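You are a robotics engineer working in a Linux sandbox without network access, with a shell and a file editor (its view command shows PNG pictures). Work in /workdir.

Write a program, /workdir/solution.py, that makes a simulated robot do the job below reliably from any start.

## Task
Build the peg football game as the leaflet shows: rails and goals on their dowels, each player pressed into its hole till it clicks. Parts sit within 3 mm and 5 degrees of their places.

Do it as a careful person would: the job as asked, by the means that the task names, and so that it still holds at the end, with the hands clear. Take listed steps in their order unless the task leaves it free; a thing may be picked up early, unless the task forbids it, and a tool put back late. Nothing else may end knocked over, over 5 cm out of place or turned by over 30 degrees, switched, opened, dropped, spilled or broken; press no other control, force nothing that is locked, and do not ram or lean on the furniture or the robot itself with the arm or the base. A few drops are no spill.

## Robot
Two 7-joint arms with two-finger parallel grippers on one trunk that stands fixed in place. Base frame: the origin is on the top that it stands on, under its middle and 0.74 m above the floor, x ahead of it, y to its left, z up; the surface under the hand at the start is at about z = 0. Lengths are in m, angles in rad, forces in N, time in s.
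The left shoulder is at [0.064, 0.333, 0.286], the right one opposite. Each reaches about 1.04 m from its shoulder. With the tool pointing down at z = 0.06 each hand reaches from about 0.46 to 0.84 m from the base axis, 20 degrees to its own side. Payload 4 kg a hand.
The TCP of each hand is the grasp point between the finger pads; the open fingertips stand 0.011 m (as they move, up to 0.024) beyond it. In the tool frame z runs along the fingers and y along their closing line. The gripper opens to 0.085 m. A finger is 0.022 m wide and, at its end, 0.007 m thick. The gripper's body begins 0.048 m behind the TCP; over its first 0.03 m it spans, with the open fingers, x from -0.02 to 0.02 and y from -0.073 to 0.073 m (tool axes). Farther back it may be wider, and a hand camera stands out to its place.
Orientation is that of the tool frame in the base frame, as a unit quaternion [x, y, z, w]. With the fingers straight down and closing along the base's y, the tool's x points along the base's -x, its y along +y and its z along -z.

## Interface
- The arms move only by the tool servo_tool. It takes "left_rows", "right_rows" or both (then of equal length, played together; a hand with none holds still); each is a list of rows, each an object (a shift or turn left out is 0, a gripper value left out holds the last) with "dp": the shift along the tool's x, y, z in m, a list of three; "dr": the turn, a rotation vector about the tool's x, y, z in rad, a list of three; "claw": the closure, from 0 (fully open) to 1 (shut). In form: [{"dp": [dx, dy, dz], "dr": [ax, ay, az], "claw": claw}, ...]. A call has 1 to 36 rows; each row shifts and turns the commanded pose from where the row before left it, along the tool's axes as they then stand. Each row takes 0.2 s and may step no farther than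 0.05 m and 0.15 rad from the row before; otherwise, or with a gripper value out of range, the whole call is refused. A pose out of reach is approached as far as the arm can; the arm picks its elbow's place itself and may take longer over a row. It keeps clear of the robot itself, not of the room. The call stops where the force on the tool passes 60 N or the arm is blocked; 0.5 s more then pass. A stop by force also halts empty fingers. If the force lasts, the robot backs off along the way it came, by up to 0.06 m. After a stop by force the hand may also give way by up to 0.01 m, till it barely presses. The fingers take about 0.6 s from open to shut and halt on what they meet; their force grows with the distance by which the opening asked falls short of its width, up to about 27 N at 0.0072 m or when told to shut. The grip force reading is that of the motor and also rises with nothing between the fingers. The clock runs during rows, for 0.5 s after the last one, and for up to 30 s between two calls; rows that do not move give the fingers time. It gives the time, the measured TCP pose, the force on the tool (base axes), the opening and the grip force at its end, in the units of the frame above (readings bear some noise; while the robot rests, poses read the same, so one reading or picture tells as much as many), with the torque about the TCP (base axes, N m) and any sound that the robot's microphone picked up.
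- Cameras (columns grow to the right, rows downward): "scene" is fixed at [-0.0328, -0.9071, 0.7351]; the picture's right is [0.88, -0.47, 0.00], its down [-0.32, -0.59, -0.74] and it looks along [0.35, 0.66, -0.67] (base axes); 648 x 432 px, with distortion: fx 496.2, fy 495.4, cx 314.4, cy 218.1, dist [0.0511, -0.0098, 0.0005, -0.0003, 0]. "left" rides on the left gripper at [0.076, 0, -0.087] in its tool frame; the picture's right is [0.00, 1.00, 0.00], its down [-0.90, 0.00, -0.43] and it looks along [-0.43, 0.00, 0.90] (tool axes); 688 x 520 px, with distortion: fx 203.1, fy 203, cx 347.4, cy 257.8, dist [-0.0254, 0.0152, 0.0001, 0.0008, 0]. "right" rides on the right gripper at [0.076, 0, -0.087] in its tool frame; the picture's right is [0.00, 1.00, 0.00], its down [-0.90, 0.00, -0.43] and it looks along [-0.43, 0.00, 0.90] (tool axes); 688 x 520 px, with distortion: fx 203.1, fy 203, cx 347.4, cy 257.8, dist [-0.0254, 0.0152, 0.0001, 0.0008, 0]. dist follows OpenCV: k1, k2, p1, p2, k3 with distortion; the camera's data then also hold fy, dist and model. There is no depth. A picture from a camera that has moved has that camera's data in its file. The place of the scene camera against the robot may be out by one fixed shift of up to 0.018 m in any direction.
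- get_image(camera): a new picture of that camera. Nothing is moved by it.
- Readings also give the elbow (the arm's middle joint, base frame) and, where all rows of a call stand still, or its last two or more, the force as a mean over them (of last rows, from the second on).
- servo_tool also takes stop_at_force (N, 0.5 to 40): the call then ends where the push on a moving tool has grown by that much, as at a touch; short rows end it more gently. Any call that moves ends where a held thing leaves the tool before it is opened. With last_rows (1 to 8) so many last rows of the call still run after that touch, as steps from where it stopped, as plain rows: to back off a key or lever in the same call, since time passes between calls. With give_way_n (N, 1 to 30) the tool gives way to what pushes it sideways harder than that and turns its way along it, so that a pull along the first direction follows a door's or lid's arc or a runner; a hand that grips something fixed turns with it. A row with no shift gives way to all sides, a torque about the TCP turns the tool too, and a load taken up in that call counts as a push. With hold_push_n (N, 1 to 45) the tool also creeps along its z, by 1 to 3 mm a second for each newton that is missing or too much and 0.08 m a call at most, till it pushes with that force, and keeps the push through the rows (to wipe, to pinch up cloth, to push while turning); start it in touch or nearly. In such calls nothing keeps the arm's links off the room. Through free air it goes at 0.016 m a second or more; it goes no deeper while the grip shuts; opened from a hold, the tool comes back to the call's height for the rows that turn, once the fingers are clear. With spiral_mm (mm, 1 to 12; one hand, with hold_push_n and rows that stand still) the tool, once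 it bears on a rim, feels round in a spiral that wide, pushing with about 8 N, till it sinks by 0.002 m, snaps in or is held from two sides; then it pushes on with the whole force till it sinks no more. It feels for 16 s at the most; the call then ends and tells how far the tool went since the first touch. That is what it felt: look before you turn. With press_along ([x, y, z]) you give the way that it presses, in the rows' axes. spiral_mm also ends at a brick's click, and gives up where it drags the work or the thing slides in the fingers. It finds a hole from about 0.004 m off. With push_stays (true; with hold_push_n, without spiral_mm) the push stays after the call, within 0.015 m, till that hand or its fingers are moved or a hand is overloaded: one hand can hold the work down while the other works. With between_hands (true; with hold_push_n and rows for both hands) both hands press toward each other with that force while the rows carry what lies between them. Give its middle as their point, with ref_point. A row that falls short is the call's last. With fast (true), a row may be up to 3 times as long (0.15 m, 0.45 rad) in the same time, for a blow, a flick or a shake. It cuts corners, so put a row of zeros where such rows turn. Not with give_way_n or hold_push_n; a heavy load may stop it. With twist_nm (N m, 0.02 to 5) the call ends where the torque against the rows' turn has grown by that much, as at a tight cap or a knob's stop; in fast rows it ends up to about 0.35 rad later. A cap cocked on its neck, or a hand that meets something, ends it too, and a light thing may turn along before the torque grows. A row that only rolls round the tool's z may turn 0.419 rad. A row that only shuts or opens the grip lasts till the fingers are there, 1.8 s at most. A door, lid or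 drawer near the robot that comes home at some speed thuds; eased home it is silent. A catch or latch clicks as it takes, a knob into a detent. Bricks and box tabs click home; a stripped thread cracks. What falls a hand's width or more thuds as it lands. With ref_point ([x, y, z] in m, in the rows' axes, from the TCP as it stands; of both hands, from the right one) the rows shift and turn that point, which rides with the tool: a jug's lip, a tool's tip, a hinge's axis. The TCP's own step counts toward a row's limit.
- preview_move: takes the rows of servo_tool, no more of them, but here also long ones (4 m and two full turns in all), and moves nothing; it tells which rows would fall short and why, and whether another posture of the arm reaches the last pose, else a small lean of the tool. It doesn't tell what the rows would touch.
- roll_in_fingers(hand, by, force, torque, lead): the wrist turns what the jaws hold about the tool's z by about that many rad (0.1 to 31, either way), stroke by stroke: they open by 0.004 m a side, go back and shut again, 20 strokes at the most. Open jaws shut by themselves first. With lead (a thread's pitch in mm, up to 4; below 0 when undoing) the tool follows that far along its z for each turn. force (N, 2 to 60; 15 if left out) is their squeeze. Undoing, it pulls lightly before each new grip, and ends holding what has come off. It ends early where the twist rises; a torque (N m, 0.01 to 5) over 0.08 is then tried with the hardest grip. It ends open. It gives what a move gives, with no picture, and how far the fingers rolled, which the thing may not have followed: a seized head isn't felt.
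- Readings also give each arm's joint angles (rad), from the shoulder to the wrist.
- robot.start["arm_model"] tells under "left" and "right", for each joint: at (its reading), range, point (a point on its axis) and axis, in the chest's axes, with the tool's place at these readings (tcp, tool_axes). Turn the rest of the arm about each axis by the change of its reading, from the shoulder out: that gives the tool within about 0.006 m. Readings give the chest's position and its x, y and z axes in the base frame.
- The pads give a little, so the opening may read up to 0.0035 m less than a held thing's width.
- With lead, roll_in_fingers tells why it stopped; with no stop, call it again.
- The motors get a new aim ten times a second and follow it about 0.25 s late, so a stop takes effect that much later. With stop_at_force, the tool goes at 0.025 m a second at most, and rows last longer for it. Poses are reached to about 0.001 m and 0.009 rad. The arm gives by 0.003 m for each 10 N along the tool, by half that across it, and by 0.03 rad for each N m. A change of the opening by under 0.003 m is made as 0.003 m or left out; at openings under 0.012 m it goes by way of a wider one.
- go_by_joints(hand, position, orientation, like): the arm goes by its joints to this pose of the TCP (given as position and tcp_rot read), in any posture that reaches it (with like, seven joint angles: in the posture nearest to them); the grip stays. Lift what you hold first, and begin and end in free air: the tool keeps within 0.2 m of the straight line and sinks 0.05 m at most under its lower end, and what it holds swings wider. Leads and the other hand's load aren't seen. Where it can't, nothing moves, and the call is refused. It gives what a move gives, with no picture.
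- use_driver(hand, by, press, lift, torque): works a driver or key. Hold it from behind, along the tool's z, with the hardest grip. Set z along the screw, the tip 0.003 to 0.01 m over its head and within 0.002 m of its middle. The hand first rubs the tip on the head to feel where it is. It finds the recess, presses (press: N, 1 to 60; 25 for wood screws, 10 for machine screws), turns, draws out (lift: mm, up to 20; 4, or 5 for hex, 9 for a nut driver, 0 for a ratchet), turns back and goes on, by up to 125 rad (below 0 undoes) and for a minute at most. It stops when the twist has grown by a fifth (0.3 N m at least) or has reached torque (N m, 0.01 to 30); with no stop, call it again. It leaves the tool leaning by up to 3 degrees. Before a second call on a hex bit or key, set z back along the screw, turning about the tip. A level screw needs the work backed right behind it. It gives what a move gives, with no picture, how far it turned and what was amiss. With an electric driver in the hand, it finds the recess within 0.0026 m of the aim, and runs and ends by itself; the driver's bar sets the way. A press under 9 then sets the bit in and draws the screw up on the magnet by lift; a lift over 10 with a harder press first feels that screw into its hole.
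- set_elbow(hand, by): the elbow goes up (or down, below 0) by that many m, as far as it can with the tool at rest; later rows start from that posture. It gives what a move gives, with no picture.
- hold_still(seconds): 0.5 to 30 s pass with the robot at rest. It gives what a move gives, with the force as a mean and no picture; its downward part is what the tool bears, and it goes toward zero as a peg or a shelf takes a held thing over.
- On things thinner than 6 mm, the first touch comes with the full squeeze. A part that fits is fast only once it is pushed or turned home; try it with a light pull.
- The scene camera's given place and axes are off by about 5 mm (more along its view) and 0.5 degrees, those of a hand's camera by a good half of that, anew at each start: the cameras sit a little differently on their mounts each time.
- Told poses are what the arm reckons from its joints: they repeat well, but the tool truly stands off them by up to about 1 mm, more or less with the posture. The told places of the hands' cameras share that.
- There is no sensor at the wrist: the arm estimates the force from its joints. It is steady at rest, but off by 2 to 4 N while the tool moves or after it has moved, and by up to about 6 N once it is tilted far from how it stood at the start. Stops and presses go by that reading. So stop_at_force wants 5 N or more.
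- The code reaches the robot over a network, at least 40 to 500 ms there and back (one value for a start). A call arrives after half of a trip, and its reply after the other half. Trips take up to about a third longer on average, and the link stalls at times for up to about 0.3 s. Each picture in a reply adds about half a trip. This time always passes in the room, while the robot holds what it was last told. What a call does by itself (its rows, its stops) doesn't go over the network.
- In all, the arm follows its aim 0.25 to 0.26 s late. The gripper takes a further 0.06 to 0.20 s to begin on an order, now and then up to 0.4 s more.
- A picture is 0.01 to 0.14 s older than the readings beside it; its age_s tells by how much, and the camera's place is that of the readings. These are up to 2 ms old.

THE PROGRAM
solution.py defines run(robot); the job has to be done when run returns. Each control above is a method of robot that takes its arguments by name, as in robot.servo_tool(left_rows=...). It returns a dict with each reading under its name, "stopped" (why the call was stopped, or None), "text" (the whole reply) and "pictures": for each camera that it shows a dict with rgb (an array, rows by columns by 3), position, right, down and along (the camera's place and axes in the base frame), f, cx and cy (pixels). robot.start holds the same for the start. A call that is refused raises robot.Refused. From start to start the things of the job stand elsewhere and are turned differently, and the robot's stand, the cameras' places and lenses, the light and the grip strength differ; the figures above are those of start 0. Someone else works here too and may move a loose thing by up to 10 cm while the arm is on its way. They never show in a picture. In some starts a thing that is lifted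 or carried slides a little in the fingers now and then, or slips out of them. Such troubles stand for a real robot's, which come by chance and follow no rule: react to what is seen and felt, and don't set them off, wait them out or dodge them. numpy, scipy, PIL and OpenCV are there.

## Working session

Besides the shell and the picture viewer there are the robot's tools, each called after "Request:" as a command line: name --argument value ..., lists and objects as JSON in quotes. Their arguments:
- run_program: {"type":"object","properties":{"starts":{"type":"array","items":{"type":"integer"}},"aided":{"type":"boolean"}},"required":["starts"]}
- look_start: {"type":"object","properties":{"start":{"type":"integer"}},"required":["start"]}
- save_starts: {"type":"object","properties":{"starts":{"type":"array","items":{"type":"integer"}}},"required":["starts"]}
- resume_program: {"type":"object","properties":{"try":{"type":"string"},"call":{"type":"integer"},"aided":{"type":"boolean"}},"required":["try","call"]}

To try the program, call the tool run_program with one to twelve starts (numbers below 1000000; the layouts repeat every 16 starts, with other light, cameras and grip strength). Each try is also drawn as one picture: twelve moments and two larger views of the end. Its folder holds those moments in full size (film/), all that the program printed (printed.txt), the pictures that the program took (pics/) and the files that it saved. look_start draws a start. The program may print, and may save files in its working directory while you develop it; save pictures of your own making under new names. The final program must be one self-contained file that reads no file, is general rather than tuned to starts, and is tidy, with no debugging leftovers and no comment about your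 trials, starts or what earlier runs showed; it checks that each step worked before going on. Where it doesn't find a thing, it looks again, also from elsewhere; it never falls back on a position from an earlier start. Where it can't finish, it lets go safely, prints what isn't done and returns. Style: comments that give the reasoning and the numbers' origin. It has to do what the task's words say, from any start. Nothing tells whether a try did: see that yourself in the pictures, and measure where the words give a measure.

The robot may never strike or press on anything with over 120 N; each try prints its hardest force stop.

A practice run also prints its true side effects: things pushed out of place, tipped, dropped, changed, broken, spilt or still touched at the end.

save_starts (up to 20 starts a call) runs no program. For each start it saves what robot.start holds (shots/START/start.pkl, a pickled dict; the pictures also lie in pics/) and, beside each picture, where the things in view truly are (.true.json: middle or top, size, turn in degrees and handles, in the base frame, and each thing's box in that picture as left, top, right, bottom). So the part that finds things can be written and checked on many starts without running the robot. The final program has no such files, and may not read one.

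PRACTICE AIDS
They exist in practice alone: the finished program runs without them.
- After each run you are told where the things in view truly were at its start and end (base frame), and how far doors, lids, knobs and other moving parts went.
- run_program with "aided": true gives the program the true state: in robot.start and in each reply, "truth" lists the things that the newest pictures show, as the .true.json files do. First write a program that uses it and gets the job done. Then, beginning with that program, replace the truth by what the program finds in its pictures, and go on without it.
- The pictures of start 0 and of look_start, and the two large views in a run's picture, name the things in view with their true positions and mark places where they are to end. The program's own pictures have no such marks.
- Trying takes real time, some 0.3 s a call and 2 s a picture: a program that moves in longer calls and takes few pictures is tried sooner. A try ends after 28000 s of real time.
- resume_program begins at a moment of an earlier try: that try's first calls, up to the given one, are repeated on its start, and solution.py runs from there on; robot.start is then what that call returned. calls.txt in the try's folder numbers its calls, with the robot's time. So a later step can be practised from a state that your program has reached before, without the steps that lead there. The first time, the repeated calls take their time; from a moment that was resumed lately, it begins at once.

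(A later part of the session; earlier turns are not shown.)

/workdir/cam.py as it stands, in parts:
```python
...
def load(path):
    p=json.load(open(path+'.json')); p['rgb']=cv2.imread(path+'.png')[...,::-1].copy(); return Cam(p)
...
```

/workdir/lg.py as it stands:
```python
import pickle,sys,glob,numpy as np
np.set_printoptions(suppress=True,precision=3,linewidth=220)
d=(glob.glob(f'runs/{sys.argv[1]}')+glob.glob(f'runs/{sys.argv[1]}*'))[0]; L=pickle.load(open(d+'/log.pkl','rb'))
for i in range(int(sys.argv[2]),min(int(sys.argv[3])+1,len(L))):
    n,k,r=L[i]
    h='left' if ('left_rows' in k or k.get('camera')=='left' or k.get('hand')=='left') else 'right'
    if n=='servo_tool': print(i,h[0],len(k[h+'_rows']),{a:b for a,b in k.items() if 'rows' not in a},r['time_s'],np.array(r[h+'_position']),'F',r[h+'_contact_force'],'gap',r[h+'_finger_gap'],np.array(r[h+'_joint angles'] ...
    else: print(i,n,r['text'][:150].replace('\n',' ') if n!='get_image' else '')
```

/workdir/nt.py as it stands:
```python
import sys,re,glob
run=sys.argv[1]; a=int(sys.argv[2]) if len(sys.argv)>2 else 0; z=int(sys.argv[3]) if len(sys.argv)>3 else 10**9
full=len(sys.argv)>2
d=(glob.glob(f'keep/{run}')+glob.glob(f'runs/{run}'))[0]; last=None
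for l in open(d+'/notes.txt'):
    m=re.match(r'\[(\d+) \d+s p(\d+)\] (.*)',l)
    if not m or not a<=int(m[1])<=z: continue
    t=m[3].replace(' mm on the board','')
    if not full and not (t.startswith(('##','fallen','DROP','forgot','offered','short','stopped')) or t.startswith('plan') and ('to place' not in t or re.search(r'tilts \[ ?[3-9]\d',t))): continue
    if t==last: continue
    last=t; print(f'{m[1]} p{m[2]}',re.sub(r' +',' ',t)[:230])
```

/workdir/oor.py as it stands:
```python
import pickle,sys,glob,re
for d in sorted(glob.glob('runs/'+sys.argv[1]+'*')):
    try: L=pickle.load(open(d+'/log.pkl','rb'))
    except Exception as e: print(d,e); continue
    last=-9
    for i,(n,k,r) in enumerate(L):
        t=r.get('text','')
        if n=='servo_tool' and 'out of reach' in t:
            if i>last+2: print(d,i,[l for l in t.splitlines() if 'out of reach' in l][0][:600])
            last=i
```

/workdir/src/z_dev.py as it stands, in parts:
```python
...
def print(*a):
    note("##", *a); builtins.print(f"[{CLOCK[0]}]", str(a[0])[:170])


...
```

```bash
cd /workdir && for r in 011 014 015 016; do python3 oor.py $r; done; python3 -c "
import pickle
L=pickle.load(open('runs/017_start7/log.pkl','rb'))
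m=L[0][2]['arm_model']['right']; print(m['range'])
"; python3 nt.py 017_start3 | cut -c1-210 | awk '!s[substr($0,index($0,$3))]++' | head -70
```

```text
runs/014_start0 32 right hand out of reach, approached as far as the arm can: row 4 (row 4: joint 4 at its end (1 is at the shoulder); short by 0.022 m and 0.0 rad)
runs/014_start18 32 right hand out of reach, approached as far as the arm can: row 4 (row 4: joint 4 at its end (1 is at the shoulder); short by 0.032 m and 0.0 rad)
runs/014_start23 32 right hand out of reach, approached as far as the arm can: row 4 (row 4: joint 4 at its end (1 is at the shoulder); short by 0.013 m and 0.0 rad)
runs/014_start25 32 right hand out of reach, approached as far as the arm can: row 4 (row 4: joint 4 at its end (1 is at the shoulder); short by 0.013 m and 0.0 rad)
runs/014_start32 32 right hand out of reach, approached as far as the arm can: row 4 (row 4: joint 4 at its end (1 is at the shoulder); short by 0.013 m and 0.0 rad)
runs/014_start33 32 right hand out of reach, approached as far as the arm can: row 4 (row 4: joint 4 at its end (1 is at the shoulder); short by 0.032 m and 0.0 rad)
runs/014_start34 32 right hand out of reach, approached as far as the arm can: row 4 (row 4: joint 4 at its end (1 is at the shoulder); short by 0.034 m and 0.0 rad)
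runs/014_start35 32 right hand out of reach, approached as far as the arm can: row 4 (row 4: joint 4 at its end (1 is at the shoulder); short by 0.013 m and 0.0 rad)
runs/014_start36 32 right hand out of reach, approached as far as the arm can: row 4 (row 4: joint 4 at its end (1 is at the shoulder); short by 0.013 m and 0.0 rad)
runs/014_start37 32 right hand out of reach, approached as far as the arm can: row 3 (row 3: joint 4 at its end (1 is at the shoulder); short by 0.008 m and 0.0 rad)
runs/014_start38 32 right hand out of reach, approached as far as the arm can: row 3 (row 3: joint 4 at its end (1 is at the shoulder); short by 0.009 m and 0.0 rad)
runs/014_start39 32 right hand out of reach, approached as far as the arm can: row 4 (row 4: joint 4 at its end (1 is at the shoulder); short by 0.023 m and 0.0 rad)
runs/015_start41 145 left hand out of reach, approached as far as the arm can: row 11 (row 11: the arm would meet the robot's body; short by 0.017 m and 0.122 rad)
runs/015_start41 421 left hand out of reach, approached as far as the arm can: row 27 (row 27: the arm would meet the robot's body; short by 0.015 m and 0.035 rad)
runs/015_start41 474 left hand out of reach, approached as far as the arm can: row 27 (row 27: the arm would meet the robot's body; short by 0.017 m and 0.035 rad)
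runs/015_start41 527 left hand out of reach, approached as far as the arm can: row 27 (row 27: the arm would meet the robot's body; short by 0.009 m and 0.017 rad)
runs/015_start41 580 left hand out of reach, approached as far as the arm can: row 27 (row 27: the arm would meet the robot's body; short by 0.027 m and 0.07 rad)
runs/015_start41 633 left hand out of reach, approached as far as the arm can: row 27 (row 27: the arm would meet the robot's body; short by 0.02 m and 0.052 rad)
runs/015_start41 686 left hand out of reach, approached as far as the arm can: row 27 (row 27: the arm would meet the robot's body; short by 0.017 m and 0.035 rad)
runs/015_start41 739 left hand out of reach, approached as far as the arm can: row 27 (row 27: the arm would meet the robot's body; short by 0.023 m and 0.052 rad)
runs/015_start41 792 left hand out of reach, approached as far as the arm can: row 27 (row 27: the arm would meet the robot's body; short by 0.009 m and 0.017 rad)
runs/015_start41 845 left hand out of reach, approached as far as the arm can: row 27 (row 27: the arm would meet the robot's body; short by 0.03 m and 0.07 rad)
runs/015_start41 898 left hand out of reach, approached as far as the arm can: row 27 (row 27: the arm would meet the robot's body; short by 0.02 m and 0.052 rad)
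runs/015_start41 951 left hand out of reach, approached as far as the arm can: row 27 (row 27: the arm would meet the robot's body; short by 0.025 m and 0.052 rad)
runs/015_start41 1004 left hand out of reach, approached as far as the arm can: row 27 (row 27: the arm would meet the robot's body; short by 0.014 m and 0.035 rad)
runs/015_start41 1057 left hand out of reach, approached as far as the arm can: row 27 (row 27: the arm would meet the robot's body; short by 0.014 m and 0.035 rad)
runs/015_start41 1110 left hand out of reach, approached as far as the arm can: row 27 (row 27: the arm would meet the robot's body; short by 0.016 m and 0.035 rad)
runs/015_start41 1163 left hand out of reach, approached as far as the arm can: row 27 (row 27: the arm would meet the robot's body; short by 0.025 m and 0.052 rad)
runs/015_start41 1216 left hand out of reach, approached as far as the arm can: row 27 (row 27: the arm would meet the robot's body; short by 0.021 m and 0.052 rad)
runs/015_start41 1269 left hand out of reach, approached as far as the arm can: row 27 (row 27: the arm would meet the robot's body; short by 0.023 m and 0.052 rad)
runs/015_start41 1322 left hand out of reach, approached as far as the arm can: row 27 (row 27: the arm would meet the robot's body; short by 0.022 m and 0.052 rad)
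runs/015_start41 1375 left hand out of reach, approached as far as the arm can: row 27 (row 27: the arm would meet the robot's body; short by 0.022 m and 0.052 rad)
runs/015_start41 1428 left hand out of reach, approached as far as the arm can: row 27 (row 27: the arm would meet the robot's body; short by 0.022 m and 0.052 rad)
runs/015_start41 1481 left hand out of reach, approached as far as the arm can: row 27 (row 27: the arm would meet the robot's body; short by 0.018 m and 0.052 rad)
runs/015_start41 1534 left hand out of reach, approached as far as the arm can: row 27 (row 27: the arm would meet the robot's body; short by 0.022 m and 0.052 rad)
runs/015_start41 1623 left hand out of reach, approached as far as the arm can: row 27 (row 27: the arm would meet the robot's body; short by 0.005 m and 0.017 rad)
runs/015_start46 141 left hand out of reach, approached as far as the arm can: row 11 (row 11: the arm would meet the robot's body; short by 0.018 m and 0.122 rad)
runs/015_start46 402 left hand out of reach, approached as far as the arm can: row 27 (row 27: the arm would meet the robot's body; short by 0.022 m and 0.052 rad)
runs/015_start46 625 left hand out of reach, approached as far as the arm can: row 27 (row 27: the arm would meet the robot's body; short by 0.009 m and 0.017 rad)
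runs/015_start46 678 left hand out of reach, approached as far as the arm can: row 27 (row 27: the arm would meet the robot's body; short by 0.02 m and 0.052 rad)
runs/015_start46 731 left hand out of reach, approached as far as the arm can: row 27 (row 27: the arm would meet the robot's body; short by 0.017 m and 0.035 rad)
runs/015_start46 784 left hand out of reach, approached as far as the arm can: row 27 (row 27: the arm would meet the robot's body; short by 0.018 m and 0.052 rad)
runs/015_start46 837 left hand out of reach, approached as far as the arm can: row 27 (row 27: the arm would meet the robot's body; short by 0.026 m and 0.07 rad)
runs/015_start46 890 left hand out of reach, approached as far as the arm can: row 27 (row 27: the arm would meet the robot's body; short by 0.012 m and 0.035 rad)
runs/015_start46 943 left hand out of reach, approached as far as the arm can: row 27 (row 27: the arm would meet the robot's body; short by 0.028 m and 0.07 rad)
runs/015_start46 996 left hand out of reach, approached as far as the arm can: row 27 (row 27: the arm would meet the robot's body; short by 0.022 m and 0.052 rad)
runs/015_start46 1049 left hand out of reach, approached as far as the arm can: row 27 (row 27: the arm would meet the robot's body; short by 0.025 m and 0.052 rad)
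runs/015_start46 1102 left hand out of reach, approached as far as the arm can: row 27 (row 27: the arm would meet the robot's body; short by 0.016 m and 0.035 rad)
runs/015_start46 1155 left hand out of reach, approached as far as the arm can: row 27 (row 27: the arm would meet the robot's body; short by 0.027 m and 0.07 rad)
runs/015_start46 1208 left hand out of reach, approached as far as the arm can: row 27 (row 27: the arm would meet the robot's body; short by 0.017 m and 0.035 rad)
runs/015_start46 1261 left hand out of reach, approached as far as the arm can: row 27 (row 27: the arm would meet the robot's body; short by 0.014 m and 0.035 rad)
runs/015_start46 1314 left hand out of reach, approached as far as the arm can: row 27 (row 27: the arm would meet the robot's body; short by 0.011 m and 0.035 rad)
runs/015_start46 1367 left hand out of reach, approached as far as the arm can: row 27 (row 27: the arm would meet the robot's body; short by 0.026 m and 0.07 rad)
runs/015_start46 1420 left hand out of reach, approached as far as the arm can: row 27 (row 27: the arm would meet the robot's body; short by 0.031 m and 0.07 rad)
runs/015_start46 1473 left hand out of reach, approached as far as the arm can: row 27 (row 27: the arm would meet the robot's body; short by 0.026 m and 0.07 rad)
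runs/015_start46 1526 left hand out of reach, approached as far as the arm can: row 27 (row 27: the arm would meet the robot's body; short by 0.01 m and 0.017 rad)
runs/015_start46 1579 left hand out of reach, approached as far as the arm can: row 27 (row 27: the arm would meet the robot's body; short by 0.02 m and 0.052 rad)
runs/015_start46 1632 left hand out of reach, approached as far as the arm can: row 27 (row 27: the arm would meet the robot's body; short by 0.016 m and 0.035 rad)
runs/015_start46 1685 left hand out of reach, approached as far as the arm can: row 27 (row 27: the arm would meet the robot's body; short by 0.023 m and 0.052 rad)
runs/015_start46 1732 left hand out of reach, approached as far as the arm can: row 27 (row 27: the arm would meet the robot's body; short by 0.017 m and 0.035 rad)
runs/015_start46 1785 left hand out of reach, approached as far as the arm can: row 27 (row 27: the arm would meet the robot's body; short by 0.015 m and 0.035 rad)
runs/015_start47 110 left hand out of reach, approached as far as the arm can: row 26 (row 26: the arm would meet the robot's body; short by 0.027 m and 0.07 rad)
runs/015_start47 444 left hand out of reach, approached as far as the arm can: row 26 (row 26: the arm would meet the robot's body; short by 0.02 m and 0.052 rad)
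runs/015_start47 998 left hand out of reach, approached as far as the arm can: row 26 (row 26: the arm would meet the robot's body; short by 0.014 m and 0.035 rad)
runs/015_start47 1051 left hand out of reach, approached as far as the arm can: row 26 (row 26: the arm would meet the robot's body; short by 0.016 m and 0.035 rad)
runs/015_start47 1104 left hand out of reach, approached as far as the arm can: row 26 (row 26: the arm would meet the robot's body; short by 0.02 m and 0.052 rad)
runs/015_start47 1157 left hand out of reach, approached as far as the arm can: row 26 (row 26: the arm would meet the robot's body; short by 0.021 m and 0.052 rad)
runs/015_start47 1210 left hand out of reach, approached as far as the arm can: row 26 (row 26: the arm would meet the robot's body; short by 0.018 m and 0.052 rad)
runs/015_start47 1263 left hand out of reach, approached as far as the arm can: row 26 (row 26: the arm would meet the robot's body; short by 0.016 m and 0.035 rad)
runs/015_start47 1316 left hand out of reach, approached as far as the arm can: row 26 (row 26: the arm would meet the robot's body; short by 0.02 m and 0.052 rad)
runs/015_start47 1369 left hand out of reach, approached as far as the arm can: row 26 (row 26: the arm would meet the robot's body; short by 0.017 m and 0.035 rad)
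runs/015_start47 1422 left hand out of reach, approached as far as the arm can: row 26 (row 26: the arm would meet the robot's body; short by 0.016 m and 0.035 rad)
runs/015_start47 1475 left hand out of reach, approached as far as the arm can: row 26 (row 26: the arm would meet the robot's body; short by 0.019 m and 0.052 rad)
runs/015_start47 1528 left hand out of reach, approached as far as the arm can: row 26 (row 26: the arm would meet the robot's body; short by 0.015 m and 0.035 rad)
runs/015_start47 1581 left hand out of reach, approached as far as the arm can: row 26 (row 26: the arm would meet the robot's body; short by 0.017 m and 0.035 rad)
runs/015_start47 1634 left hand out of reach, approached as far as the arm can: row 26 (row 26: the arm would meet the robot's body; short by 0.007 m and 0.017 rad)
runs/015_start47 1710 left hand out of reach, approached as far as the arm can: row 26 (row 26: the arm would meet the robot's body; short by 0.011 m and 0.035 rad)
[[-3.05433, 3.05433], [-2.19911, 2.19911], [-3.05433, 3.05433], [0.03491, 2.53073], [-3.05433, 3.05433], [-2.04204, 2.04204], [-3.05433, 3.05433]]
45 p15 ## the red player at (-105, 0): PRACTICE DROP
45 p15 DROPPED red player [ 281.6 -145.8 124. ]
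55 p18 fallen? red player 0.88 201 [ 293.25 -204.5 29.18] 5 90
56 p18 plan the red player at (-105, 0) right 8.68 [ 293.25 -204.5 29.45] grip ((0, 0, 10), 15, False) 0.028 tilts [35. 55.] headings [-85. -72.] to ('stop', array([347.62, -85.43, 32. ]), 0)
194 p45 ## the red player at (20, -55): PRACTICE DROP
194 p45 DROPPED red player [ 232.5 -455.5 127.2]
204 p48 fallen? red player 0.7 201 [ 228.35 -452.68 25.24] 74 0
298 p66 ## the blue player at (65, -55): PRACTICE DROP
298 p66 DROPPED blue player [ 273.6 -477.3 125.4]
308 p69 forgot blue player [ 260. -483.84 15.16] [0.6 0.43 0.31]
308 p69 fallen? blue player 0.88 201 [ 248.46 -485.53 22.43] 118 90
308 p69 fallen? blue player 0.78 201 [ 312.68 -466.85 22.66] 73 90
319 p69 plan the blue player at (65, -55) right 11.22 [ 248.46 -485.53 22.47] grip ((0, 0, 16), 15, False) 0.028 tilts [35. 55.] headings [-152. -72.] to ('stop', array([348.07, -85.41, 31.76]), 0)
340 p73 plan the blue player at (65, -55) right 15.61 [ 312.68 -466.85 22.66] grip ((0, 0, 33), 11.2, False) 0.0192 tilts [0. 0.] headings [-17. 93.] to ('stop', array([ 370.54, -220.49, 29.26]), 90)
383 p82 plan the blue player at (45, 0) right 7.55 [ 370.54 -220.49 29.26] grip ((0, 0, 10), 15, False) 0.028 tilts [45. 45.] headings [-87. 63.] to ('stop', array([208.22, -92.18, 31.78]), 0)
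493 p104 ## the blue player at (-20, -55): PRACTICE DROP
493 p104 DROPPED blue player [ 271.5 -271.6 124.8]
503 p107 fallen? blue player 0.79 201 [ 276.7 -274.38 27.52] 28 90
504 p107 plan the blue player at (-20, -55) right 13.92 [ 276.7 -274.38 29.45] grip ((0, 0, 11.5), 42.9, False) 0.052000000000000005 tilts [20. 20.] headings [28. 33.] to ('stop', array([352.55, -94.54, 29.32])
512 p110 ## the blue player at (-20, -55): the blue player moved
521 p113 fallen? blue player 0.77 201 [ 276.71 -274.26 28.96] 28 90
522 p113 plan the blue player at (-20, -55) right 15.8 [ 276.71 -274.26 29.45] grip ((0, -5, 11.5), 42.9, False) 0.052000000000000005 tilts [20. 20.] headings [28. 93.] to ('stop', array([ 207.36, -216.62, 29.3
539 p119 fallen? blue player 0.77 201 [ 276.98 -274.13 27.86] 29 90
541 p119 plan the blue player at (-20, -55) left 17.66 [ 276.98 -274.13 29.5 ] grip ((0, 5, 11.5), 42.9, False) 0.052000000000000005 tilts [20. 20.] headings [-151. -57.] to ('stop', array([ 205.64, -211.2 , 29
587 p127 ## the blue player at (-20, -55): no grip reaches both the part and its place
731 p135 ## the goal at (137.5, 0): PRACTICE DROP
731 p135 DROPPED goal [ 408.1 -479.5 125.1]
741 p138 fallen? goal 0.84 493 [ 421.57 -469.14 21.11] -159 93
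742 p138 plan the goal at (137.5, 0) right 30.85 [ 421.57 -469.14 21.11] grip ((0, 0, 26), 64, False) 0.08 tilts [39. 55.] headings [-153. -150.] to ('stop', array([ 234.93, -484.79, 15. ]), 0)
748 p140 short 16.90121752030991
748 p140 ## the goal at (137.5, 0): the goal cannot be reached: the fingers met something
757 p143 fallen? goal 0.84 466 [ 421.28 -469.14 21.64] -159 94
758 p143 plan the goal at (137.5, 0) right 38.12 [ 421.28 -469.14 21.64] grip ((0, 0, 26), 64, False) 0.08 tilts [40. 55.] headings [-154. -150.] to ('stop', array([ 234.93, -484.79, 15. ]), 0)
818 p156 ## the end rail at (-158, 0): PRACTICE DROP
818 p156 DROPPED end rail [349.6 -53. 129.9]
828 p159 fallen? end rail 0.62 356 [313.84 136.88 15.81] 2 114
837 p162 fallen? end rail 0.99 348 [315.94 24.82 24.47] -12 178
852 p167 ## the end rail at (-158, 0): the right hand was stopped: stopped in row 11 (right hand): the force on the tool changed by as much as was asked; the commanded pose now lies on the row's line, as far al
898 p179 ## the end rail at (-158, 0): the right hand was stopped: stopped in row 12 (right hand): the force on the tool changed by as much as was asked; the commanded pose now lies on the row's line, as far al
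945 p191 ## the end rail at (-158, 0): the board is not where it was
970 p197 stopped stopped in row 1 (right hand): the held thing left the tool; the commanded pose is now the measured one None 
970 p197 ## the end rail at (-158, 0): the right hand was stopped: stopped in row 1 (right hand): the held thing left the tool; the commanded pose is now the measured one
970 p197 DROPPED end rail [158. -54.5 121.3]
980 p200 fallen? end rail 0.87 351 [198.17 -8.15 18.86] 154 89
981 p200 plan the end rail at (-158, 0) right 6.15 [198.17 -8.15 18.86] grip ((30, 0, 10), 20, False) 0.034 tilts [ 1. 45.] headings [154. 180.] to ('hand', array([360., 0., 170.]), 45)
985 p201 ## the end rail at (-158, 0): the end rail next to it is not where it was
994 p204 fallen? end rail 0.57 354 [314.35 135.95 16.16] 0 108
1003 p207 fallen? end rail 0.72 349 [310.19 134.19 13.34] 4 103
1012 p210 fallen? end rail 0.93 322 [146.44 -58.22 41.33] 174 178
1013 p210 plan the end rail at (-158, 0) right 7.33 [196.79 -7.84 18.86] grip ((0, 0, 10), 20, False) 0.026000000000000002 tilts [ 1. 45.] headings [154. 180.] to ('hand', array([360., 0., 170.]), 45)
1030 p215 offered [-1.41 0.53 0.15] [-0.06 0.13 -0.06] 0.94 124
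1049 p217 stopped stopped in row 3 (left hand): the force on the tool passed its limit at 65 N (the readings are from after the stop); the commanded pose is now the measured one None 
1072 p220 ## the end rail at (-158, 0): the end rail does not go in
1187 p237 plan the side rail at (0, -103) right 0.74 [312.04 126.15 4.54] grip ((0, 0, 13), 14, True) 0.028 tilts [0. 0.] headings [ 2. -30.] to ('stop', array([ 284.62, -535.1 , 15. ]), 0)
1208 p242 plan the side rail at (0, -103) right 4.07 [ 284.62 -535.1 15. ] grip ((0, 0, 13), 14, True) 0.028 tilts [0. 0.] headings [-30. 2.] to ('stop', array([312.69, 125.95, 5.35]), 0)
1318 p260 ## the side rail at (0, -103): the side rail does not go in
1491 p275 plan the side rail at (0, -103) right 1.87 [303.04 135.05 5.15] grip ((0, 0, 13), 14, True) 0.02 tilts [0. 0.] headings [ 4. -30.] to ('stop', array([ 284.62, -535.1 , 15. ]), 0)
1494 p276 ## the side rail at (0, -103): the side rail is not where it was
1503 p279 forgot side rail [310.35 173.48 5.15] [0.58 0.31 0.58]
1503 p279 fallen? side rail 0.98 434 [305.47 181.79 4.75] 3 2
1503 p279 fallen? side rail 0.98 434 [305.49 181.19 24.74] 2 178
1545 p279 plan the side rail at (0, -103) left 1.05 [305.47 181.79 4.75] grip ((0, 0, 13), 14, True) 0.028 tilts [2. 0.] headings [3. 2.] to ('stop', array([312.69, 125.95, 5.35]), 0)
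1552 p281 short 13.842558616050706
1552 p281 ## the side rail at (0, -103): the side rail cannot be reached: the fingers met something
1561 p284 fallen? side rail 0.98 434 [305.21 181.22 24.75] 5 179
1585 p286 short 9.879554942439054
1594 p289 fallen? side rail 0.97 434 [304.8 181.44 25.03] 17 179
1620 p291 short 10.668898474400235
1629 p294 fallen? side rail 0.98 434 [304.84 182.41 25.06] 17 179
1653 p296 short 18.53499015453187
```

```bash
cd /workdir && python3 nt.py 017_start3 795 1050 | cut -c1-220; cat rp.py
```

```text
797 p152 pressing pose right [285. 8.] 0.21
800 p152 pressed [0.31 0.34 1.69] [ 0.8 -1.1 2.1] False
802 p152 plan the end rail at (-158, 0) right 9.56 [295.23 58.37 5.02] grip ((70, 0, 13), 14, True) 0.02 tilts [8. 8.] headings [-178. 2.] to place
805 p153 confirm [ 0.05 -0.24 -0. ] 1.0 114
807 p154 confirm [ 0.07 -1.08 0. ] 0.97 75
810 p155 both [-0.1 0.15 -0.12] 0.98 1.0 61 [295.32 57.89 4.54] [ 0.04 -0.45 0. ]
811 p155 gripped 13.899999999999999 [0.9 0.8 6. ] [-67.21 -1.18 39.3 ]
814 p156 in hand [-0.01 -0. -0.06] [-0. 0.18 -0.11] 0.93 42 13.899999999999999 
818 p156 ## the end rail at (-158, 0): PRACTICE DROP
818 p156 DROPPED end rail [349.6 -53. 129.9]
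828 p159 fallen? end rail 0.62 356 [313.84 136.88 15.81] 2 114
837 p162 fallen? end rail 0.99 348 [315.94 24.82 24.47] -12 178
838 p162 plan the end rail at (-158, 0) right 1.16 [315.89 24.24 4.48] grip ((-62, 0, 13), 14, True) 0.028 tilts [8. 8.] headings [2. 2.] to place
841 p163 confirm [ 0.8 -0.25 0. ] 1.0 69
843 p164 confirm [0.29 0.18 0. ] 1.0 77
843 p164 refit [316.71 24.01 4.58] 2.0
845 p165 both [-0.03 0.08 0.12] 1.0 1.0 73 [316.68 24.09 4.69] [-0.07 0.05 0. ]
846 p165 gripped 13.899999999999999 [ 0.8 -1.8 2.1] [62.75 0.2 20.44]
849 p166 in hand [-0. -0.38 0.19] [ 0. -0.04 -0.23] 0.95 56 13.899999999999999 
851 p167 in hand [0.01 0.05 0.27] [ 0. -0.1 -0.09] 0.86 56 13.899999999999999 
852 p167 ## the end rail at (-158, 0): the right hand was stopped: stopped in row 11 (right hand): the force on the tool changed by as much as was asked; the commanded pose now lies on the row's line, as far along as the
855 p168 in hand [ 0.01 -0.35 0.51] [-0. -0.28 -0.04] 0.98 52 13.899999999999999 
857 p168 set down [ 0.12 -1.41 0.13] [0.1 0.4 1.9]
861 p168 plan the end rail at (-158, 0) right 2.17 [316.61 24.14 4.69] grip ((62, 0, 13), 14, True) 0.028 tilts [2. 0.] headings [2. 3.] to place
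864 p169 confirm [ 0.06 -0.98 0. ] 1.0 118
866 p170 confirm [-0.39 0.26 -0. ] 0.94 69
866 p170 refit [316.56 23.63 4.99] 1.0
868 p171 both [ 0.02 0.11 -0.01] 0.96 1.0 57 [316.54 24.08 5.04] [-0.1 0.27 -0. ]
869 p171 gripped 13.899999999999999 [2.5 0.8 0.5] [-62.1 -0.06 26.71]
872 p172 in hand [-0.01 0.07 -0.63] [0. 0.19 0.07] 0.97 39 13.899999999999999 
874 p173 in hand [-0.02 -0.09 -0.93] [-0. -0. -0.07] 0.87 39 13.899999999999999 
875 p173 ## the end rail at (-158, 0): the right hand was stopped: stopped in row 11 (right hand): the force on the tool changed by as much as was asked; the commanded pose now lies on the row's line, as far along as the
878 p174 in hand [-0.02 0.06 -1.06] [-0. -0.08 0.04] 0.97 39 13.899999999999999 
880 p174 set down [0.2 0.66 0.35] [2.9 0.8 0.1]
884 p174 plan the end rail at (-158, 0) right 3.21 [316.44 24.35 5.04] grip ((70, 0, 13), 14, True) 0.028 tilts [0. 0.] headings [2. 3.] to place
887 p175 confirm [ 0.64 0.84 -0. ] 1.0 114
889 p176 confirm [-0.43 0.54 -0. ] 1.0 65
889 p176 refit [316.92 25.49 4.81] 0.5
891 p177 both [ 0.04 0.07 -0.08] 0.95 0.96 55 [316.9 25.44 4.79] [-0.11 0.37 -0. ]
892 p177 gripped 13.899999999999999 [ 1.7 -0.3 2.3] [-70.17 -0.34 26.45]
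895 p178 in hand [-0.01 0.07 0.31] [-0. -0.11 0.07] 1.0 35 13.899999999999999 
897 p179 in hand [-0.01 -0.07 0.07] [ 0. -0.08 -0.05] 0.94 35 13.899999999999999 
898 p179 ## the end rail at (-158, 0): the right hand was stopped: stopped in row 12 (right hand): the force on the tool changed by as much as was asked; the commanded pose now lies on the row's line, as far along as the
901 p180 in hand [-0.01 0.15 0.42] [-0. -0.09 0.13] 1.0 35 13.899999999999999 
903 p180 set down [ 0.86 0.18 -0.34] [ 1.7 -0.4 2.4]
907 p180 plan the end rail at (-158, 0) right 4.25 [316.79 25.81 4.79] grip ((-70, 0, 13), 14, True) 0.028 tilts [0. 0.] headings [2. 3.] to place
910 p181 confirm [ 0.8 -0.87 0. ] 1.0 63
912 p182 confirm [-0.21 0.21 -0. ] 1.0 77
912 p182 refit [317.53 25.14 4.99] 0.1
914 p183 both [-0.05 0.25 0.1 ] 0.99 1.0 73 [317.49 25.36 5.09] [-0.02 0.07 -0. ]
916 p183 gripped 13.899999999999999 [ 0.4 -0.2 1.6] [70.59 -0.22 26.8 ]
919 p184 in hand [-0.01 0.23 0.09] [0. 0.14 0. ] 0.98 54 13.899999999999999 
921 p185 in hand [ 0.01 -0.28 0.51] [-0. -0.09 -0.02] 0.83 53 13.899999999999999 
922 p185 ## the end rail at (-158, 0): the right hand was stopped: stopped in row 12 (right hand): the force on the tool changed by as much as was asked; the commanded pose now lies on the row's line, as far along as the
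925 p186 in hand [-0. 0.11 0.13] [-0. -0.05 -0.14] 0.98 56 13.899999999999999 
927 p186 set down [ 0.5 -0.05 -0.29] [0. 0.1 2.6]
931 p186 plan the end rail at (-158, 0) right 5.71 [317.47 25.42 5.09] grip ((55, 0, 13), 14, True) 0.028 tilts [22. 22.] headings [-179. 3.] to place
934 p187 confirm [ 0.41 0.18 -0. ] 1.0 116
936 p188 confirm [-0.86 -0.56 -0. ] 0.98 118
936 p188 refit [317.78 25.22 4.35] 0.3
939 p189 both [0.09 0.04 0.44] 0.99 1.0 79 [317.87 25.35 4.77] [ 0.02 -0.33 0. ]
940 p189 gripped 13.899999999999999 [0.1 1.8 1.3] [-46.81 -0.27 49.11]
943 p190 in hand [-0. 0.06 0.18] [-0. 0.6 -0.09] 0.88 66 13.899999999999999 
945 p191 in hand [ 0.02 0.12 -0.58] [-0. 0.76 0.15] 0.91 66 13.899999999999999 
945 p191 ## the end rail at (-158, 0): the board is not where it was
948 p192 in hand [ 0.02 0.03 -1. ] [-0. 0.63 -0.07] 0.85 66 13.899999999999999 
950 p192 set down [-0.8 0.87 0.93] [0. 1.5 2.4]
957 p193 plan the end rail at (-158, 0) right 7.53 [317.89 25.02 4.77] grip ((-55, 0, 13), 14, True) 0.028 tilts [20. 20.] headings [ 1. -154.] to place
960 p194 confirm [-3.2 -0.16 -0. ] 1.0 67
962 p195 confirm [-0.26 0.56 0. ] 1.0 112
962 p195 refit [314.52 25.43 4.81] 0.4
964 p196 both [ 0.08 -0.22 0.11] 1.0 1.0 90 [314.57 25.08 4.88] [-0.06 0.07 0. ]
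965 p196 gripped 13.899999999999999 [ 2. -0.4 2.3] [47.23 -0.14 47.18]
968 p197 in hand [-0.01 0.31 0.49] [ 0. -0.26 -0.04] 0.93 74 13.899999999999999 
970 p197 stopped stopped in row 1 (right hand): the held thing left the tool; the commanded pose is now the measured one None 
970 p197 ## the end rail at (-158, 0): the right hand was stopped: stopped in row 1 (right hand): the held thing left the tool; the commanded pose is now the measured one
970 p197 DROPPED end rail [158. -54.5 121.3]
980 p200 fallen? end rail 0.87 351 [198.17 -8.15 18.86] 154 89
981 p200 plan the end rail at (-158, 0) right 6.15 [198.17 -8.15 18.86] grip ((30, 0, 10), 20, False) 0.034 tilts [ 1. 45.] headings [154. 180.] to ('hand', array([360., 0., 170.]), 45)
985 p201 confirm [-1.38 0.32 0. ] 0.99 112
985 p201 neighbour end rail 0.12 69
985 p201 ## the end rail at (-158, 0): the end rail next to it is not where it was
994 p204 fallen? end rail 0.57 354 [314.35 135.95 16.16] 0 108
1003 p207 fallen? end rail 0.72 349 [310.19 134.19 13.34] 4 103
1012 p210 fallen? end rail 0.93 322 [146.44 -58.22 41.33] 174 178
1013 p210 plan the end rail at (-158, 0) right 7.33 [196.79 -7.84 18.86] grip ((0, 0, 10), 20, False) 0.026000000000000002 tilts [ 1. 45.] headings [154. 180.] to ('hand', array([360., 0., 170.]), 45)
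1017 p211 confirm [0.85 0.02 0. ] 0.99 95
1019 p212 confirm [-0.41 -0.14 0. ] 0.95 79
1019 p212 refit [197.69 -7.93 19.58] 1.5
1021 p213 both [-0.04 -0.11 -0.08] 0.94 0.98 62 [197.41 -8.13 19.66] [-0.14 -0.25 0. ]
1022 p213 gripped 19.900000000000002 [0.7 1.1 1.6] [ -0.27 -11.02 19.12]
1030 p215 offered [-1.41 0.53 0.15] [-0.06 0.13 -0.06] 0.94 124
1033 p215 gripped 13.899999999999999 [ 0.2 -0.1 -1.8] [-55.65 -0.5 46.18]
1040 p216 in hand [-0.01 0.03 -0.97] [ 0. -0.91 -0.2 ] 0.85 61 13.899999999999999 
1042 p217 in hand [0.01 0.05 0.47] [ 0. 0.06 -0.08] 0.92 59 13.899999999999999 
1049 p217 stopped stopped in row 3 (left hand): the force on the tool passed its limit at 65 N (the readings are from after the stop); the commanded pose is now the measured one None 
1049 p217 stage 1 [-0.3 -0.12 14.59] [0.3 0.1 2.5] False [0.19, -0.03, -0.06]
import glob,pickle,json,sys,re
__DROPS__=[]
exec(''.join(open(f).read() for f in sorted(glob.glob('src/[a-z]_*.py'))))
print=builtins.print
note=lambda *a:None
NM={'short end rail':'end rail','long side rail':'side rail'}
class Run:
    def __init__(s,run):
        s.d=d=(glob.glob(f'keep/{run}')+glob.glob(f'runs/{run}')+glob.glob(f'keep/{run}*')+glob.glob(f'runs/{run}*'))[0]; s.L=L=pickle.load(open(d+'/log.pkl','rb'))
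        s.F=[f for f in sorted(glob.glob(d+'/pics/*.png'),key=lambda f:int(f.split('/')[-1].split('_')[0])) if not f.split('/')[-1].startswith('000_')]
        s.mounts=[(int(m[0]),pose(np.array(m[1].split(),float)*MM,np.radians(np.array(m[2].split(),float)))) for m in re.findall(r'\[(\d+) \d+s p\d+\] mount \[(.*?)\] \[(.*?)\]',open((glob.glob(d+'/notes.txt')+[d+'/printed.txt'])[0]).read())]
        s.P=[]; last=L[0][2]; s.mount={'left':np.eye(4),'right':np.eye(4)}
        for i,(n,k,r) in enumerate(L):
            if 'right_position' in r: last=r
            if n=='get_image': s.P.append((i,k['camera'],r,last))
            for c,M in s.mounts:
                if c==i: s.mount[s.P[-1][1]]=M
    def view(s,p):
        i,h,r,last=s.P[p-1]; pic=dict(r['pictures'][h]); pic['rgb']=cv2.imread(s.F[p-1])[...,::-1]
        if h=='scene': return View(pic)
        T=pose(last[h+'_position'],Rotation.from_quat(last[h+'_tcp_rot']).as_rotvec())
        return View(pic,s.mount[h],T,last[h+'_finger_gap'])
    def truth(s,p,kind=''):
        return [t for t in s.P[p-1][2].get('truth',[]) if kind in NM.get(t['name'],t['name'])]
def draw(view,shape,T,half=40,scale=5,reach=1.5,at=None,label=''):
    pts,al=shape.contour(apply(inv(T),view.eye),T[2,:3]); pts,al=apply(T,pts),al@T[:3,:3].T
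    c=np.round(view.project(T[:3,3]+0.015*UP) if at is None else at).astype(int)
    hx,hy=(half,half) if np.isscalar(half) else half
    im=cv2.getRectSubPix(view.rgb,(2*hx+1,2*hy+1),(float(c[0]),float(c[1]))); im=cv2.resize(np.clip(255*(im/255)**0.7,0,255).astype(np.uint8),None,fx=scale,fy=scale,interpolation=cv2.INTER_CUBIC)[...,::-1].copy()
    seen=view.sees(pts)
    if seen.any():
      good,uv,n=shape.measure(view,pts[seen],al[seen],reach); pr=view.project(pts[seen])
      for p,u,g in zip(pr,uv,good):
        ok=g and norm(p-u)<0.9
        cv2.circle(im,tuple(np.round((p-c+(hx,hy)+0.5)*scale-0.5).astype(int).tolist()),1,(0,255,0) if ok else (255,0,255),-1)
    cv2.putText(im,label,(4,16),0,0.5,(0,255,255),1)
    return im
def sheet(ims,name='v/a.png'):
    n=max(1,min(len(ims),1400//ims[0].shape[1])); ims=list(ims)
    while len(ims)%n: ims.append(ims[0]*0)
    cv2.imwrite(name,np.vstack([np.hstack(ims[k:k+n]) for k in range(0,len(ims),n)]))
```

```bash
cd /workdir && cat > pp.py <<'E'
# pp.py RUN p1 p2 ... : sheet of program pictures
import sys,glob,cv2,numpy as np
run=sys.argv[1]; d=(glob.glob(f'keep/{run}')+glob.glob(f'runs/{run}'))[0]
F=[f for f in sorted(glob.glob(d+'/pics/*.png'),key=lambda f:int(f.split('/')[-1].split('_')[0])) if not f.split('/')[-1].startswith('000_')]
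ims=[]
for p in sys.argv[2:]:
    im=cv2.imread(F[int(p)-1]); im=cv2.resize(im,(688,520)); cv2.putText(im,p,(5,20),0,0.7,(0,255,255),2); ims.append(im)
if len(ims)%2 and len(ims)>1: ims.append(ims[0]*0)
cv2.imwrite('v/a.png',np.vstack([np.hstack(ims[k:k+2]) for k in range(0,len(ims),2)]))
E
python3 pp.py 017_start3 158 167; python3 lg.py 017_start3 850 853 | cut -c1-200; python3 nt.py 017_start3 586 760 | grep -v preview | cut -c1-200 | awk '!s[substr($0,index($0,$3))]++' | head -40
```

```text
850 r 3 {} 1014.5 [ 0.218 -0.053  0.127] F [1.2, -0.8, 0.4] gap 0.0139 [ 0.527  0.421 -0.536  2.096  0.129  0.759 -1.084]   
851 get_image 
852 r 12 {'stop_at_force': 8} 1017.5 [ 0.216 -0.054  0.082] F [0.9, 0.4, 1.1] gap 0.0139 [ 0.592  0.52  -0.471  2.152  0.19   0.607 -1.133]  stopped in row 11 (right hand): the force on the tool chang
853 r 4 {} 1018.8 [ 0.216 -0.053  0.098] F [-1.0, 1.0, -0.9] gap 0.0139 [ 0.571  0.483 -0.492  2.135  0.164  0.661 -1.114]   
587 p127 ## the blue player at (-20, -55): no grip reaches both the part and its place
689 p127 plan the goal at (-137.5, 0) right 1.03 [ 376.93 -510.37 4.99] grip ((0, 0, 30), 64, True) 0.08 tilts [0. 0.] headings [-0. 93.] to place
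692 p128 confirm [0.34 0.2 0. ] 0.96 118
694 p129 confirm [-0.04 0.53 -0. ] 0.96 134
697 p130 both [-0.05 -0.06 -0.05] 0.92 0.85 124 [ 377.22 -509.88 4.99] [-0.06 0.14 -0. ]
699 p130 gripped 64.10000000000001 [ 0. -1.4 2.7] [-0.31 -0.49 31.71]
702 p131 in hand [ 0.1 0.3 -0.08] [0.02 1.04 0.04] 0.92 64 64.10000000000001 
704 p132 in hand [-0.21 -0.08 -0.06] [0.02 0.09 0.06] 0.98 64 64.10000000000001 
710 p132 stage 1 [-0.01 0.94 0.14] [1.1 0.3 2.4] False [-0.02, 0.04, 0.06]
713 p132 pressing pose right [90. 0.] 0.02
716 p132 pressed [ 0.2 -0.76 -0.01] [ 0.8 -1.2 4.2] False
718 p132 plan the goal at (137.5, 0) right 2.26 [ 437.29 -510.09 5.28] grip ((0, 0, 30), 64, True) 0.08 tilts [10. 10.] headings [180. 93.] to place
721 p133 confirm [ 0.12 -0.26 -0. ] 0.86 138
723 p134 confirm [-0.2 0.43 -0. ] 0.74 132
725 p135 both [ 0.02 -0.27 0.06] 0.9 0.94 115 [ 437.53 -510.26 4.6 ] [-0.01 -0.06 -0. ]
726 p135 gripped 64.10000000000001 [ 1.2 -0.7 1.4] [-5.77 -0.32 32.08]
729 p135 HEARD thud
731 p135 ## the goal at (137.5, 0): PRACTICE DROP
731 p135 DROPPED goal [ 408.1 -479.5 125.1]
741 p138 fallen? goal 0.84 493 [ 421.57 -469.14 21.11] -159 93
742 p138 plan the goal at (137.5, 0) right 30.85 [ 421.57 -469.14 21.11] grip ((0, 0, 26), 64, False) 0.08 tilts [39. 55.] headings [-153. -150.] to ('stop', array([ 234.93, -484.79, 15. ]), 0)
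745 p139 confirm [-0.38 0.21 -0. ] 0.96 166
747 p140 confirm [ 0.99 -0.42 -0. ] 0.9 136
747 p140 refit [ 421.72 -469.44 19.82] 8.3
748 p140 short 16.90121752030991
748 p140 ## the goal at (137.5, 0): the goal cannot be reached: the fingers met something
757 p143 fallen? goal 0.84 466 [ 421.28 -469.14 21.64] -159 94
758 p143 plan the goal at (137.5, 0) right 38.12 [ 421.28 -469.14 21.64] grip ((0, 0, 26), 64, False) 0.08 tilts [40. 55.] headings [-154. -150.] to ('stop', array([ 234.93, -484.79, 15. ]), 0)
```

View /workdir/v/a.png

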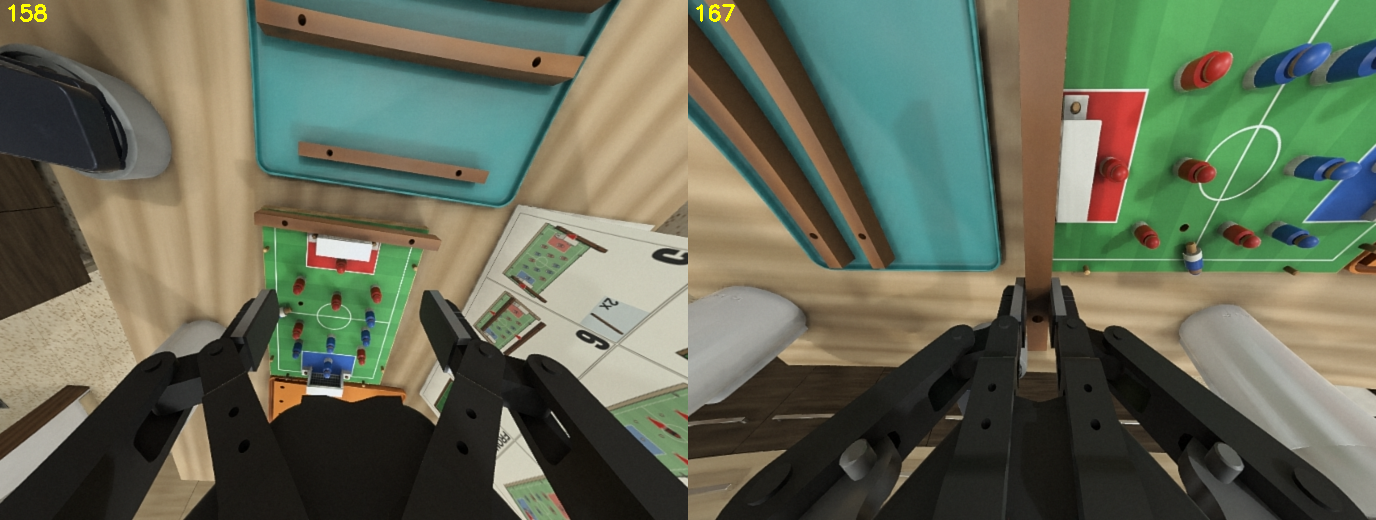

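```bash
cd /workdir && python3 nt.py 017_start7 278 313 | cut -c1-200; python3 nt.py 017_start7 458 512 | cut -c1-200; python3 nt.py 017_start2 190 218 | cut -c1-200;  python3 nt.py 017_start5 290 318 | cut -c1-200; python3 nt.py 017_start12 492 522 | cut -c1-200
```

```text
278 p60 plan the blue player at (105, 0) left 0.57 [ 260.08 -432.23 15.51] grip ((0, 0, 13), 15, True) 0.03 tilts [20. 20.] headings [-75. -88.] to place
281 p61 confirm [-1.08 -0.33 -0. ] 1.0 36
283 p62 confirm [ 0.1 1.49 -0. ] 0.7 67
286 p63 both [0.02 0.05 0.06] 0.8 0.84 67 [ 259.18 -432.2 16.92] [ 0.12 0.17 -0. ]
287 p63 gripped 14.7 [-0.6 -1.2 0.1] [-5.06 0.08 30.07]
290 p64 in hand [-3.97 0.03 -9.61] [-0. 11.65 0. ] 0.69 26 14.7 
292 p65 in hand [-0.08 -0.05 -0. ] [ 0.01 -0.3 0. ] 0.69 26 14.7 
294 p65 stage 1 [-0.13 0.09 1.39] [-0.3 -0.4 -0.2] False [0.05, 0.0, 0.01]
301 p65 press 7 [[-0.0, -1.1, 0.5, 16.3], [-0.0, 1.2, -2.0, 17.5]] False
304 p66 seat [ 1.14 -0.38 9.23] [2.39 6.91 0. ] 0.44 36
305 p66 pressing pose left [270. 0.] 0.01
311 p66 press 1 [[-0.1, 0.2, -8.0, -2.6]] False
311 p66 pressed [-0.14 0.25 -8.02] [-0.4 0.4 -2.6] False
312 p66 ## the blue player at (105, 0): it does not sit on its place
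458 p98 plan the blue player at (65, -55) left 3.0 [251.25 -58.92 32.99] grip ((0, 0, 13), 15, True) 0.03 tilts [1. 0.] headings [-74. -58.] to place
461 p99 confirm [-0.3 -0.42 -0. ] 0.83 36
463 p100 confirm [ 0.6 0.18 -0. ] 0.88 67
463 p100 refit [251.38 -59.1 32.93] 0.7
465 p101 both [-0.19 -0. -0.1 ] 0.87 0.9 67 [251.36 -59. 32.79] [ 0.05 0.03 -0. ]
467 p101 gripped 14.7 [ 0.9 -0.5 -0.7] [ 0.5 -0.04 27.51]
470 p102 in hand [-0.2 0.15 -0.02] [-0.02 0.32 -0. ] 0.94 48 14.7 
472 p103 in hand [-0.12 -0.16 -0.01] [0.02 0.11 0. ] 0.96 49 14.7 
475 p103 stage 1 [ 0.12 -0.73 3.73] [-0.7 0.6 -1.5] False [-0.26, -0.08, 0.08]
479 p103 press 4 [[0.1, -0.3, 2.5, 5.5], [0.2, -0.3, 0.6, 5.8]] True
482 p103 plan the blue player at (45, 0) left 0.66 [ 314.72 -431.8 15.66] grip ((0, 0, 13), 15, True) 0.03 tilts [20. 20.] headings [-75. -88.] to place
485 p104 confirm [-0.54 -0.35 -0. ] 1.0 36
487 p105 confirm [ 0.49 0.97 -0. ] 0.72 67
489 p106 both [0.41 0.09 0.02] 0.81 0.88 67 [ 314.79 -431.76 16.58] [ 0.18 0.12 -0. ]
491 p106 gripped 14.7 [-0.7 -0.7 -2. ] [-5.23 0.34 29.96]
494 p107 in hand [ -3.91 0.11 -13.3 ] [-0.02 12.01 0. ] 0.71 28 14.7 
496 p108 in hand [-1.77 -0.06 -8.35] [ 0.01 2.35 -0. ] 0.62 32 14.7 
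501 p108 stage 1 [ 0.5 0.17 -3.97] [-1.2 0.3 -0.8] False [-0.09, -0.08, 0.14]
501 p108 press 0 [] False
504 p109 seat [ 0.77 1.04 -0.43] [-6.03 4.89 0.04] 0.42 36
505 p109 pressing pose left [270. 0.] 0.01
510 p109 press 1 [[0.1, 0.2, -7.8, -1.4]] False
510 p109 pressed [ 0.14 0.16 -7.84] [ 0.7 0.3 -1.4] False
511 p109 ## the blue player at (45, 0): it does not sit on its place
191 p47 gripped 14.8 [ 0.1 -0.2 0.1] [-4.46 0.29 29.61]
194 p48 in hand [-2.8 0.06 -7.73] [-0.01 9.31 0. ] 0.73 26 14.8 
196 p49 in hand [ 0.24 0.06 -0.01] [-0.01 0.78 -0. ] 0.75 28 14.8 
198 p49 stage 1 [-0.14 -0.95 3.3 ] [-0.8 -0.2 -0.5] False [-0.2, -0.31, 0.1]
206 p49 press 8 [[-0.2, -0.3, 2.4, 24.4], [-0.1, -0.2, 1.9, 28.9]] False
209 p50 seat [-0.34 -0.74 9.97] [ 4.52 -1.94 -0.01] 0.64 36
210 p50 pressing pose left [315. 0.] 0.01
216 p50 press 0 [] False
216 p50 pressed [-3.29 1.73 -6.57] [-0.2 -1.8 1.3] False
217 p50 ## the red player at (-65, -55): it does not sit on its place
292 p68 in hand [-3.44 -0.02 -2.74] [ 0. 11.86 -0. ] 0.69 26 14.8 
294 p69 in hand [ 0.13 -0.02 -1.45] [ 0. 0.76 -0. ] 0.69 26 14.8 
297 p69 stage 1 [ 0.36 -0.41 5.91] [-0.4 0.1 0.7] False [0.12, -0.07, 0.22]
307 p69 press 10 [[0.9, -2.5, -1.5, 16.0], [0.8, -2.3, -1.6, 14.2]] False
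310 p70 seat [ 0.3 -1.71 5.1 ] [9.44 1.15 0.08] 0.31 67
311 p70 pressing pose left [285. 0.] 0.01
316 p70 press 0 [] False
316 p70 pressed [ 0.13 0.1 -6.66] [0.1 0.6 0.6] False
317 p70 ## the red player at (65, 55): it does not sit on its place
492 p99 press 14 [[0.6, -0.8, 3.0, 28.9], [-1.2, 0.6, -0.7, 29.4]] True
492 p99 pressed [-1.07 0.9 -0.69] [ 0.2 -0.1 29.4] True
494 p99 plan the blue player at (-20, 55) left 0.61 [ 314.8 -431.17 15.24] grip ((0, 0, 13), 15, True) 0.03 tilts [20. 20.] headings [-75. -55.] to place
497 p100 confirm [-0.61 -0.49 -0. ] 1.0 36
499 p101 confirm [ 0.55 0.56 -0. ] 0.76 67
502 p102 both [0.19 0.28 0.48] 0.85 0.82 67 [ 314.6 -431.25 16.27] [0.13 0.13 0. ]
503 p102 gripped 14.7 [-1. -1.1 0.4] [-4.2 -0.35 28.16]
506 p103 in hand [-3.45 0.02 -6.3 ] [-0. 12.3 0. ] 0.64 25 14.7 
508 p104 in hand [-0.05 0.04 -9.78] [-0.01 -0.35 0. ] 0.69 26 14.7 
511 p104 stage 1 [-0.24 -0.01 -4.51] [-1.1 -1.7 1.8] False [0.57, -0.11, 0.42]
511 p104 press 0 [] False
514 p105 seat [-0.68 1.34 -0.22] [-7.42 -3.83 -0.01] 0.39 36
515 p105 pressing pose left [300. 0.] 0.01
521 p105 press 1 [[-0.1, 0.2, -7.3, 0.5]] False
521 p105 pressed [ 0.18 -0.23 -7.34] [-1.1 0.2 0.5] False
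522 p105 ## the blue player at (-20, 55): it does not sit on its place
```

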